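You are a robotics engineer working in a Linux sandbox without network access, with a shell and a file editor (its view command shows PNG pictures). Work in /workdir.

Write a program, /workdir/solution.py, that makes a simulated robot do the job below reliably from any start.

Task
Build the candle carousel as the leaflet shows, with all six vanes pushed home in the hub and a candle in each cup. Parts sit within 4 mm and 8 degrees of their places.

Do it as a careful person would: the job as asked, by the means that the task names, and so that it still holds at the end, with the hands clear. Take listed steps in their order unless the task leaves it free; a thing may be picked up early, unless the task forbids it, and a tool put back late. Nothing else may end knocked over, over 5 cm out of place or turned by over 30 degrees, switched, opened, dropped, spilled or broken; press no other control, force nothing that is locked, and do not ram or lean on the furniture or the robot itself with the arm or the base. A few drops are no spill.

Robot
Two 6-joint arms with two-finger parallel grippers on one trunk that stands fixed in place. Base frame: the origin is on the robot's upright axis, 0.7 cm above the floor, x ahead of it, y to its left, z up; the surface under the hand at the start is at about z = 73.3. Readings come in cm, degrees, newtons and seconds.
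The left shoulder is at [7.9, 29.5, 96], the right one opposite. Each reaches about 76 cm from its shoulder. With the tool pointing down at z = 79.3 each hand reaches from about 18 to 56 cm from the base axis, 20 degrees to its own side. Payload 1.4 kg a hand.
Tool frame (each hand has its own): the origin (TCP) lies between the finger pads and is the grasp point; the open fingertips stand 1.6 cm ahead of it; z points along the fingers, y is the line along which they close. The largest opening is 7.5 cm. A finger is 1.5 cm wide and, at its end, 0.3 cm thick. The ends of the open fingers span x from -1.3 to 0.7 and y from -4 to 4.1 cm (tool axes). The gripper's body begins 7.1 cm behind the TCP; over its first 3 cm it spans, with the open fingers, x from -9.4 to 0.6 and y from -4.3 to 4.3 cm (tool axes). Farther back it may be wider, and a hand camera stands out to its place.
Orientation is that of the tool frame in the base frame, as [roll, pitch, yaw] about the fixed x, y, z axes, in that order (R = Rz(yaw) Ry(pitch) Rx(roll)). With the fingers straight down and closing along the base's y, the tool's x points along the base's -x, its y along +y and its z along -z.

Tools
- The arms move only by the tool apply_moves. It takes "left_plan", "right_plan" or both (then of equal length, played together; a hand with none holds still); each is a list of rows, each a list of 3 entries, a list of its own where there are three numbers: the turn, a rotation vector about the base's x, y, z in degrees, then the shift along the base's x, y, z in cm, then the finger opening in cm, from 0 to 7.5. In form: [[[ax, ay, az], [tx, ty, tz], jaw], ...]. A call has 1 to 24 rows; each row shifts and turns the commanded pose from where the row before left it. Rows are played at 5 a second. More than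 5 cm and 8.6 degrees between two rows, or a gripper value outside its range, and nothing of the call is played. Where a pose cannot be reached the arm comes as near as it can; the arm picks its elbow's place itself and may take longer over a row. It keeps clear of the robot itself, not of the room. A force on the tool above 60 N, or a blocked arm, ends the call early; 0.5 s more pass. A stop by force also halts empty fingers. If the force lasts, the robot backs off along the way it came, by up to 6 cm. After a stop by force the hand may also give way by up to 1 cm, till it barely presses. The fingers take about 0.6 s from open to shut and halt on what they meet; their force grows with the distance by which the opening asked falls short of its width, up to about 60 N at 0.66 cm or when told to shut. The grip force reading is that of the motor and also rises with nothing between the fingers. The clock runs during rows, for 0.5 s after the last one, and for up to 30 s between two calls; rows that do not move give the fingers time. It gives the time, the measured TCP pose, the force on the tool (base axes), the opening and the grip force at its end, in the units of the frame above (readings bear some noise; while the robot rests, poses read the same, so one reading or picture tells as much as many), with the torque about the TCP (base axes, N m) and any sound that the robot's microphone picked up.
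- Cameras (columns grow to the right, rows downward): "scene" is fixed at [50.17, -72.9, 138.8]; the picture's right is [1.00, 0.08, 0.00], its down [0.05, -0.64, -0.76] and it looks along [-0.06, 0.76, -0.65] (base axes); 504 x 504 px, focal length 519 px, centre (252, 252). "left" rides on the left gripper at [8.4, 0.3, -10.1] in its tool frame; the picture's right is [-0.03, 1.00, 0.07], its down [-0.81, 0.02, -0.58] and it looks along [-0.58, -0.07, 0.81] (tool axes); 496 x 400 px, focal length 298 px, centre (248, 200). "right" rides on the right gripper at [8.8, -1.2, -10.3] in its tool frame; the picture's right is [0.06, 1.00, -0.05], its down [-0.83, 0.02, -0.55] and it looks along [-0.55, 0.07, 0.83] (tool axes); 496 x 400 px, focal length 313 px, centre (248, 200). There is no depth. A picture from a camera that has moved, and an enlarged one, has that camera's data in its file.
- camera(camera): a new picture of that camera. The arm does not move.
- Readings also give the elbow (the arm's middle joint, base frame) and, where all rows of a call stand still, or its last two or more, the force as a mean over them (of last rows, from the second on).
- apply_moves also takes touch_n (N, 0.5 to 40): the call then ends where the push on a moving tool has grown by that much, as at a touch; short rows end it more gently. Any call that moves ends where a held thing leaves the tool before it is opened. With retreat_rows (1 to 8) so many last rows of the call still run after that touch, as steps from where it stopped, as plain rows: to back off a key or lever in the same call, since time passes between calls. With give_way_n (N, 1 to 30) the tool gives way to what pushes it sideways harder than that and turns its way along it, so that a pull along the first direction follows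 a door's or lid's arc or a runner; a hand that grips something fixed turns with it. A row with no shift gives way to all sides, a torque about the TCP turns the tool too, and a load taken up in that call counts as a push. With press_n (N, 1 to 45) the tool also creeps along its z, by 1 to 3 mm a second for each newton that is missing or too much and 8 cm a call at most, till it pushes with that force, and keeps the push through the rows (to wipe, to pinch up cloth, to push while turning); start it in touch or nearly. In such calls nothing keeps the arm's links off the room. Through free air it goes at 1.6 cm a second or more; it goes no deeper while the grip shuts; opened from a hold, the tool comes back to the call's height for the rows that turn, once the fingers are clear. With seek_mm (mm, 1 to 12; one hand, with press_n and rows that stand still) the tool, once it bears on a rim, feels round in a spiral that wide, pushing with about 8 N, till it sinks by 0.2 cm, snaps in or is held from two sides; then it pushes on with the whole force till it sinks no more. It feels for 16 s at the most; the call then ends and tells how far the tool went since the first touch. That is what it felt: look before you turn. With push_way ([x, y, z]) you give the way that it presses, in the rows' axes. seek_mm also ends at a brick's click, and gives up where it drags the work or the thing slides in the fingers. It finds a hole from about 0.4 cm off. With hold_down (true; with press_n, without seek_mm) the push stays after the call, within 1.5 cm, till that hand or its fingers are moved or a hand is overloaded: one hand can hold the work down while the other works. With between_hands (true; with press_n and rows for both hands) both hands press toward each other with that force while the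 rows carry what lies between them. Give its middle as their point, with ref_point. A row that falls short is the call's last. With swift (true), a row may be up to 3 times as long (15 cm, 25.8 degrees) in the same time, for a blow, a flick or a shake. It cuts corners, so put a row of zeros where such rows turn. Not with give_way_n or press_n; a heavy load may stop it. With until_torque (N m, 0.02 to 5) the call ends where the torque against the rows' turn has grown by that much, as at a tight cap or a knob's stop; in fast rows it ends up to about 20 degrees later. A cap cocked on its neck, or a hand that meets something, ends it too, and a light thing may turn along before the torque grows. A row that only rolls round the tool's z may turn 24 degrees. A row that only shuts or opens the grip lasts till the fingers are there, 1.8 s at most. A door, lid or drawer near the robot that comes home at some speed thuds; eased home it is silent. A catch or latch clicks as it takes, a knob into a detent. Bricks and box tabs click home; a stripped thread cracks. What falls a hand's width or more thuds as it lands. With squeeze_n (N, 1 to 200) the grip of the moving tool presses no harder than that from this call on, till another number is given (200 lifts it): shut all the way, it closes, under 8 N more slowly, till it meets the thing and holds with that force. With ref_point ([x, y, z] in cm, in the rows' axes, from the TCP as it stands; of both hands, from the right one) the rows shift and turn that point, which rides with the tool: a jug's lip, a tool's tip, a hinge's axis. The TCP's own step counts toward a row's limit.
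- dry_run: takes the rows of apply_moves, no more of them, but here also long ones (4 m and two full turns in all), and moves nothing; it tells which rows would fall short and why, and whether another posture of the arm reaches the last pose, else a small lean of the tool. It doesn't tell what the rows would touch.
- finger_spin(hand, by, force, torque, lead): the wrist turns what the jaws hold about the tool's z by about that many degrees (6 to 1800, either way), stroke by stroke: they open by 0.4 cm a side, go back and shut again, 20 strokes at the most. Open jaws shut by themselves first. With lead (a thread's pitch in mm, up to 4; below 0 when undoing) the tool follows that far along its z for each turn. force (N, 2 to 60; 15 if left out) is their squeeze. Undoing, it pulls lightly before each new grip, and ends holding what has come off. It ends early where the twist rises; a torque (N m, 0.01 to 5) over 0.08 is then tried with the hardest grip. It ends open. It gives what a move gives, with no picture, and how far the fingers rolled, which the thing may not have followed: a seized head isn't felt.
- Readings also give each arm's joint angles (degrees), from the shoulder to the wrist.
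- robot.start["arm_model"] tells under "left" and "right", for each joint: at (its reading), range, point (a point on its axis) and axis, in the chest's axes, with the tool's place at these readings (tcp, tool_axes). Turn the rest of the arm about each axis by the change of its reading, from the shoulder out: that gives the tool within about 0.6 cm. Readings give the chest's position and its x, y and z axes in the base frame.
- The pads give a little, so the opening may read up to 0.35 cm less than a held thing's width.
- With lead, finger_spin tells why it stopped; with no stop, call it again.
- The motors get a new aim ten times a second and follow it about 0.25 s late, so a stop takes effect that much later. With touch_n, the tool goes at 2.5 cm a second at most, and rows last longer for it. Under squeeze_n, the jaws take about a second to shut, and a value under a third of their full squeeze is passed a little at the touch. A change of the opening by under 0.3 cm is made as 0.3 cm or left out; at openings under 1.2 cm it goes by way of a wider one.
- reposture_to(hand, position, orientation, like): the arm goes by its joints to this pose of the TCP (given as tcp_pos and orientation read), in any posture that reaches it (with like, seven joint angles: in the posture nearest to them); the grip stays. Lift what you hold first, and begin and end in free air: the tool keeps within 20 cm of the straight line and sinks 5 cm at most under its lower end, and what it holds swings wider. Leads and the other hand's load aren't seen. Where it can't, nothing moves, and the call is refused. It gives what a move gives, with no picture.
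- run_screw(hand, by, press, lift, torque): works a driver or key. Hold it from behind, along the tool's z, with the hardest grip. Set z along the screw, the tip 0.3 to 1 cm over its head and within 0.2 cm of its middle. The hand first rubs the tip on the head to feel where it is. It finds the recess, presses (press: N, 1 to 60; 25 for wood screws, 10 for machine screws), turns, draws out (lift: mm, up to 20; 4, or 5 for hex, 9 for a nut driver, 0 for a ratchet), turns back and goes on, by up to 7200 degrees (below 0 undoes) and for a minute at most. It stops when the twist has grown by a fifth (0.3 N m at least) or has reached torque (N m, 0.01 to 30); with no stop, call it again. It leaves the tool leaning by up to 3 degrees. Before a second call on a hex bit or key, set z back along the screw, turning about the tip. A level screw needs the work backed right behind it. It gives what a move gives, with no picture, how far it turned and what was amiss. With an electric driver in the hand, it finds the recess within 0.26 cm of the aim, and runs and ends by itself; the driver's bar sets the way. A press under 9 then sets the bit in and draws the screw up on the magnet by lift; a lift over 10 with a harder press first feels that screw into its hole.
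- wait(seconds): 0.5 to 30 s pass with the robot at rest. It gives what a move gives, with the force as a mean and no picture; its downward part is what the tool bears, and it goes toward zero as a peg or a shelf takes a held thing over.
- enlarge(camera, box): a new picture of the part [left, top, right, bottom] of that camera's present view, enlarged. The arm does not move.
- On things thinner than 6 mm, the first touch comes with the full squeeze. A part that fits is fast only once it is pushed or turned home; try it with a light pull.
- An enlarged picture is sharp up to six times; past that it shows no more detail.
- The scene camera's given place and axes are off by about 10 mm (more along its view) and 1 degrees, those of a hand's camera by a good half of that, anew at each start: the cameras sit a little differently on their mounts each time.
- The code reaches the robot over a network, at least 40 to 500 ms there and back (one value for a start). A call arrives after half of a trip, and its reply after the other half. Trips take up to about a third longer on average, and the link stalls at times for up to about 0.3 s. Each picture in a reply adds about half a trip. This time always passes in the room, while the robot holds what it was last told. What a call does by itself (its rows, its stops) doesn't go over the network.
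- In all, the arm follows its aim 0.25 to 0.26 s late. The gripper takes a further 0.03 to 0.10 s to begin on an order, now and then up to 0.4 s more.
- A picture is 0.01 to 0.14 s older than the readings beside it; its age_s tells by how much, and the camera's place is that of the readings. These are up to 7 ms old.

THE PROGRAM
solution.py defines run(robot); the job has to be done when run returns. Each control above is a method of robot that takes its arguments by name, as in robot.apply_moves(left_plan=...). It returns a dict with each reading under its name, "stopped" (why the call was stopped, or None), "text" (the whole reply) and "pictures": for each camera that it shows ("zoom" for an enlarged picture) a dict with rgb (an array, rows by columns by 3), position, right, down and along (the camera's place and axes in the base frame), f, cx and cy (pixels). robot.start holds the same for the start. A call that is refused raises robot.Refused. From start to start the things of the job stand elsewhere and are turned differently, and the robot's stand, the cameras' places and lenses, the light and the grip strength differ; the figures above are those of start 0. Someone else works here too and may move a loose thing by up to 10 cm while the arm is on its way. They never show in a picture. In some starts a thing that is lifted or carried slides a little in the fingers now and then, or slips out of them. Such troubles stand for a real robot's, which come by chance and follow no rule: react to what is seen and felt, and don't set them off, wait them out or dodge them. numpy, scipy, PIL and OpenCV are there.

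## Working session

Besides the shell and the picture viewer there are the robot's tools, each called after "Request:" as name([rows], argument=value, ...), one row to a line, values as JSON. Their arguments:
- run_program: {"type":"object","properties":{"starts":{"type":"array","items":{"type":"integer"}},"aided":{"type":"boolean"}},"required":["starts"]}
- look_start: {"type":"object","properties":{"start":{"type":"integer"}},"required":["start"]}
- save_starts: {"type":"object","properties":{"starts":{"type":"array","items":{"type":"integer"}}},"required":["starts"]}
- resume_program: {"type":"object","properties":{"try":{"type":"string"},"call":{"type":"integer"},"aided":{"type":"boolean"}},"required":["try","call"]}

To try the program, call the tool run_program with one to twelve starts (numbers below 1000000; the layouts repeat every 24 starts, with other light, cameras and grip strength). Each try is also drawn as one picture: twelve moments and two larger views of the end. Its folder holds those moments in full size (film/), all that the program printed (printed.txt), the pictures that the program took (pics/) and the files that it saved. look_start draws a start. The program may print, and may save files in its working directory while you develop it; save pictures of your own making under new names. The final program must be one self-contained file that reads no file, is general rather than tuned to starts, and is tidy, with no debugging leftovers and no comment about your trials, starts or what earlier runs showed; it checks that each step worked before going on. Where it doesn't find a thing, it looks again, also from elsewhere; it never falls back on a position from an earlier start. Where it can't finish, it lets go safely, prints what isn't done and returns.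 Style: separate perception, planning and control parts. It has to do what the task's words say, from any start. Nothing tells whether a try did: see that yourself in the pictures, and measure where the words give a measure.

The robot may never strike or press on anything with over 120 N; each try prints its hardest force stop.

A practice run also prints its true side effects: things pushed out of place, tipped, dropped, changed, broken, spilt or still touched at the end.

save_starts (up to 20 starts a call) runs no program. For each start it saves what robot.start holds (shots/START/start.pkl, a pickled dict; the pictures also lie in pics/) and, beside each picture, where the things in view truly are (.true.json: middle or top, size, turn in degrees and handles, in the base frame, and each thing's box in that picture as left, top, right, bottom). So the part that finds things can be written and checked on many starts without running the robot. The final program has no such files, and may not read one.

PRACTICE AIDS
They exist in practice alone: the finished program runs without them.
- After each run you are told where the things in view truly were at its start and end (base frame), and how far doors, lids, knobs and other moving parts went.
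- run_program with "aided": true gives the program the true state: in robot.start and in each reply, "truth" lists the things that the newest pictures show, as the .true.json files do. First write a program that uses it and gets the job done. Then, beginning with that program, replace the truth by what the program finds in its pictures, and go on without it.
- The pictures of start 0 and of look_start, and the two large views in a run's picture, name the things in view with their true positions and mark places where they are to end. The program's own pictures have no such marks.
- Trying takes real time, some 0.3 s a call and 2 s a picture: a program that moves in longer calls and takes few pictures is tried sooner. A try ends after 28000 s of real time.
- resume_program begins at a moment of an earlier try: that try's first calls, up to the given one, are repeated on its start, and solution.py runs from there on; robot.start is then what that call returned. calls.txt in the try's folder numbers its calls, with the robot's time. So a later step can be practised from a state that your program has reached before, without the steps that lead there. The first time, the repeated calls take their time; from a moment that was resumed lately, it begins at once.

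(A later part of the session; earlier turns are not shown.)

View /workdir/runs/046_start779/film.png

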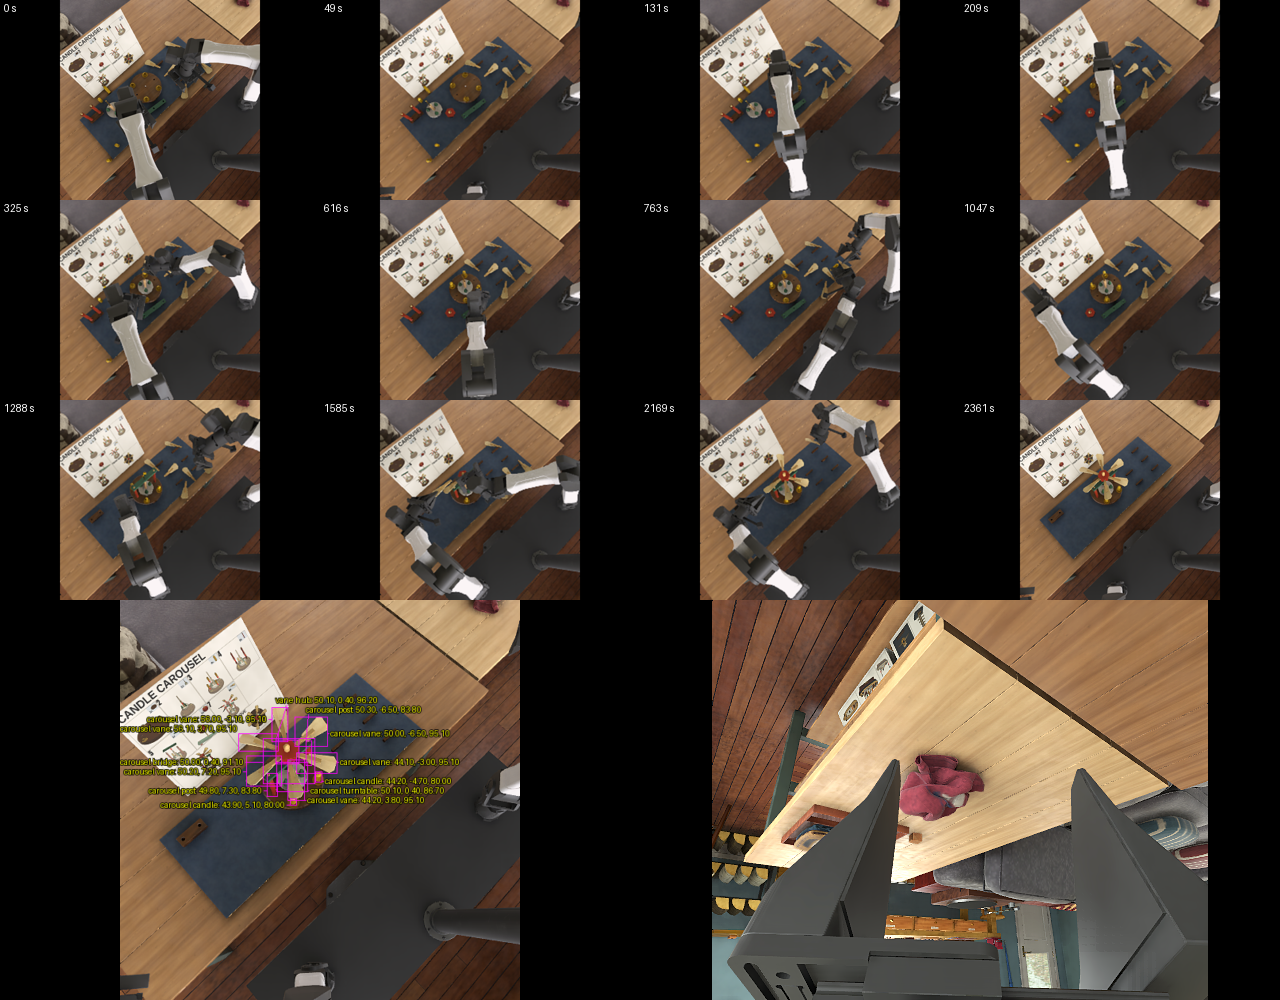

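View /workdir/runs/046_start762/film.png

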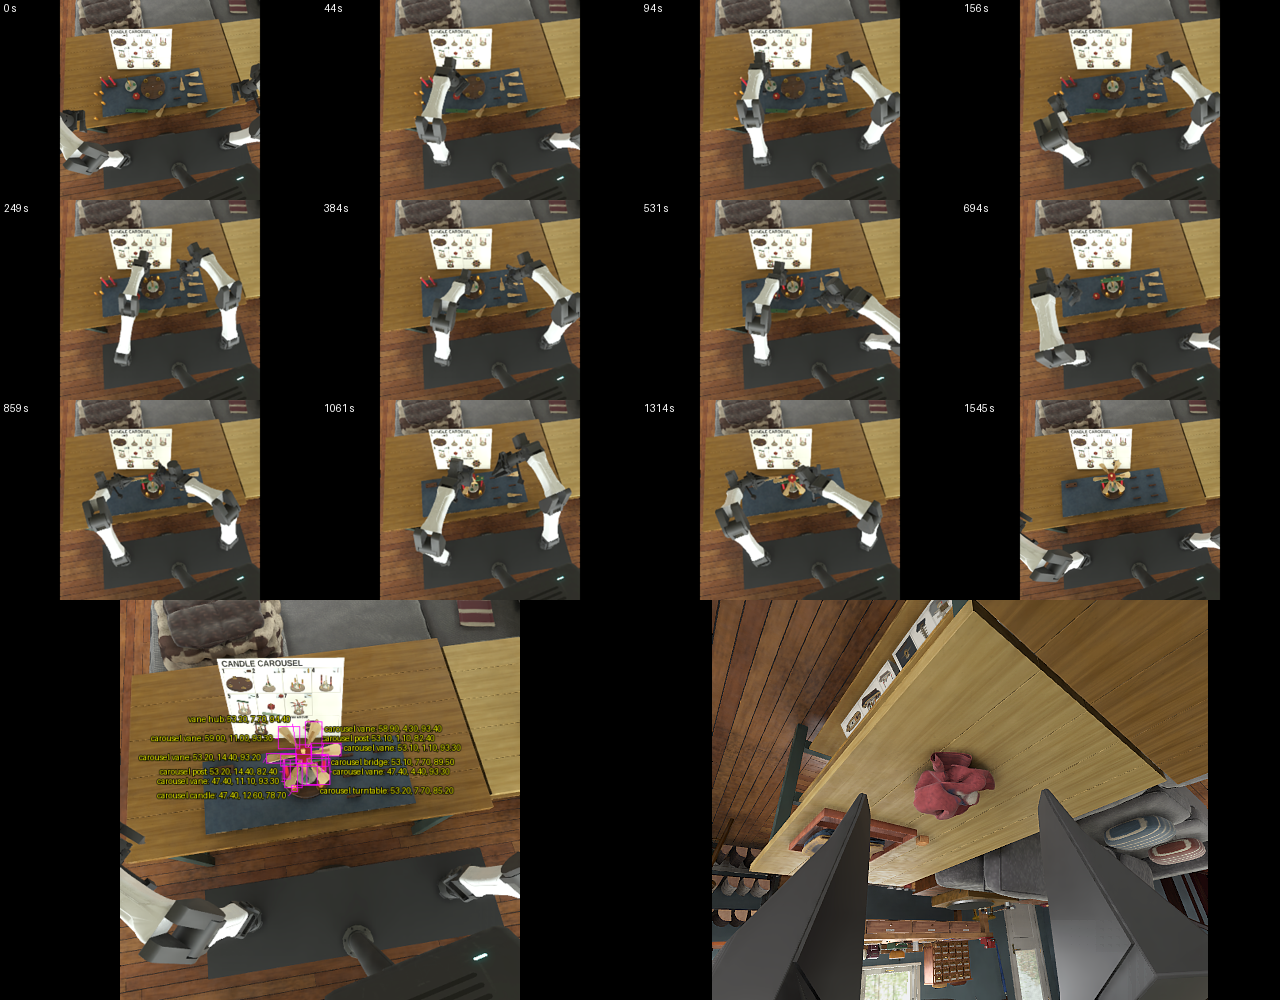

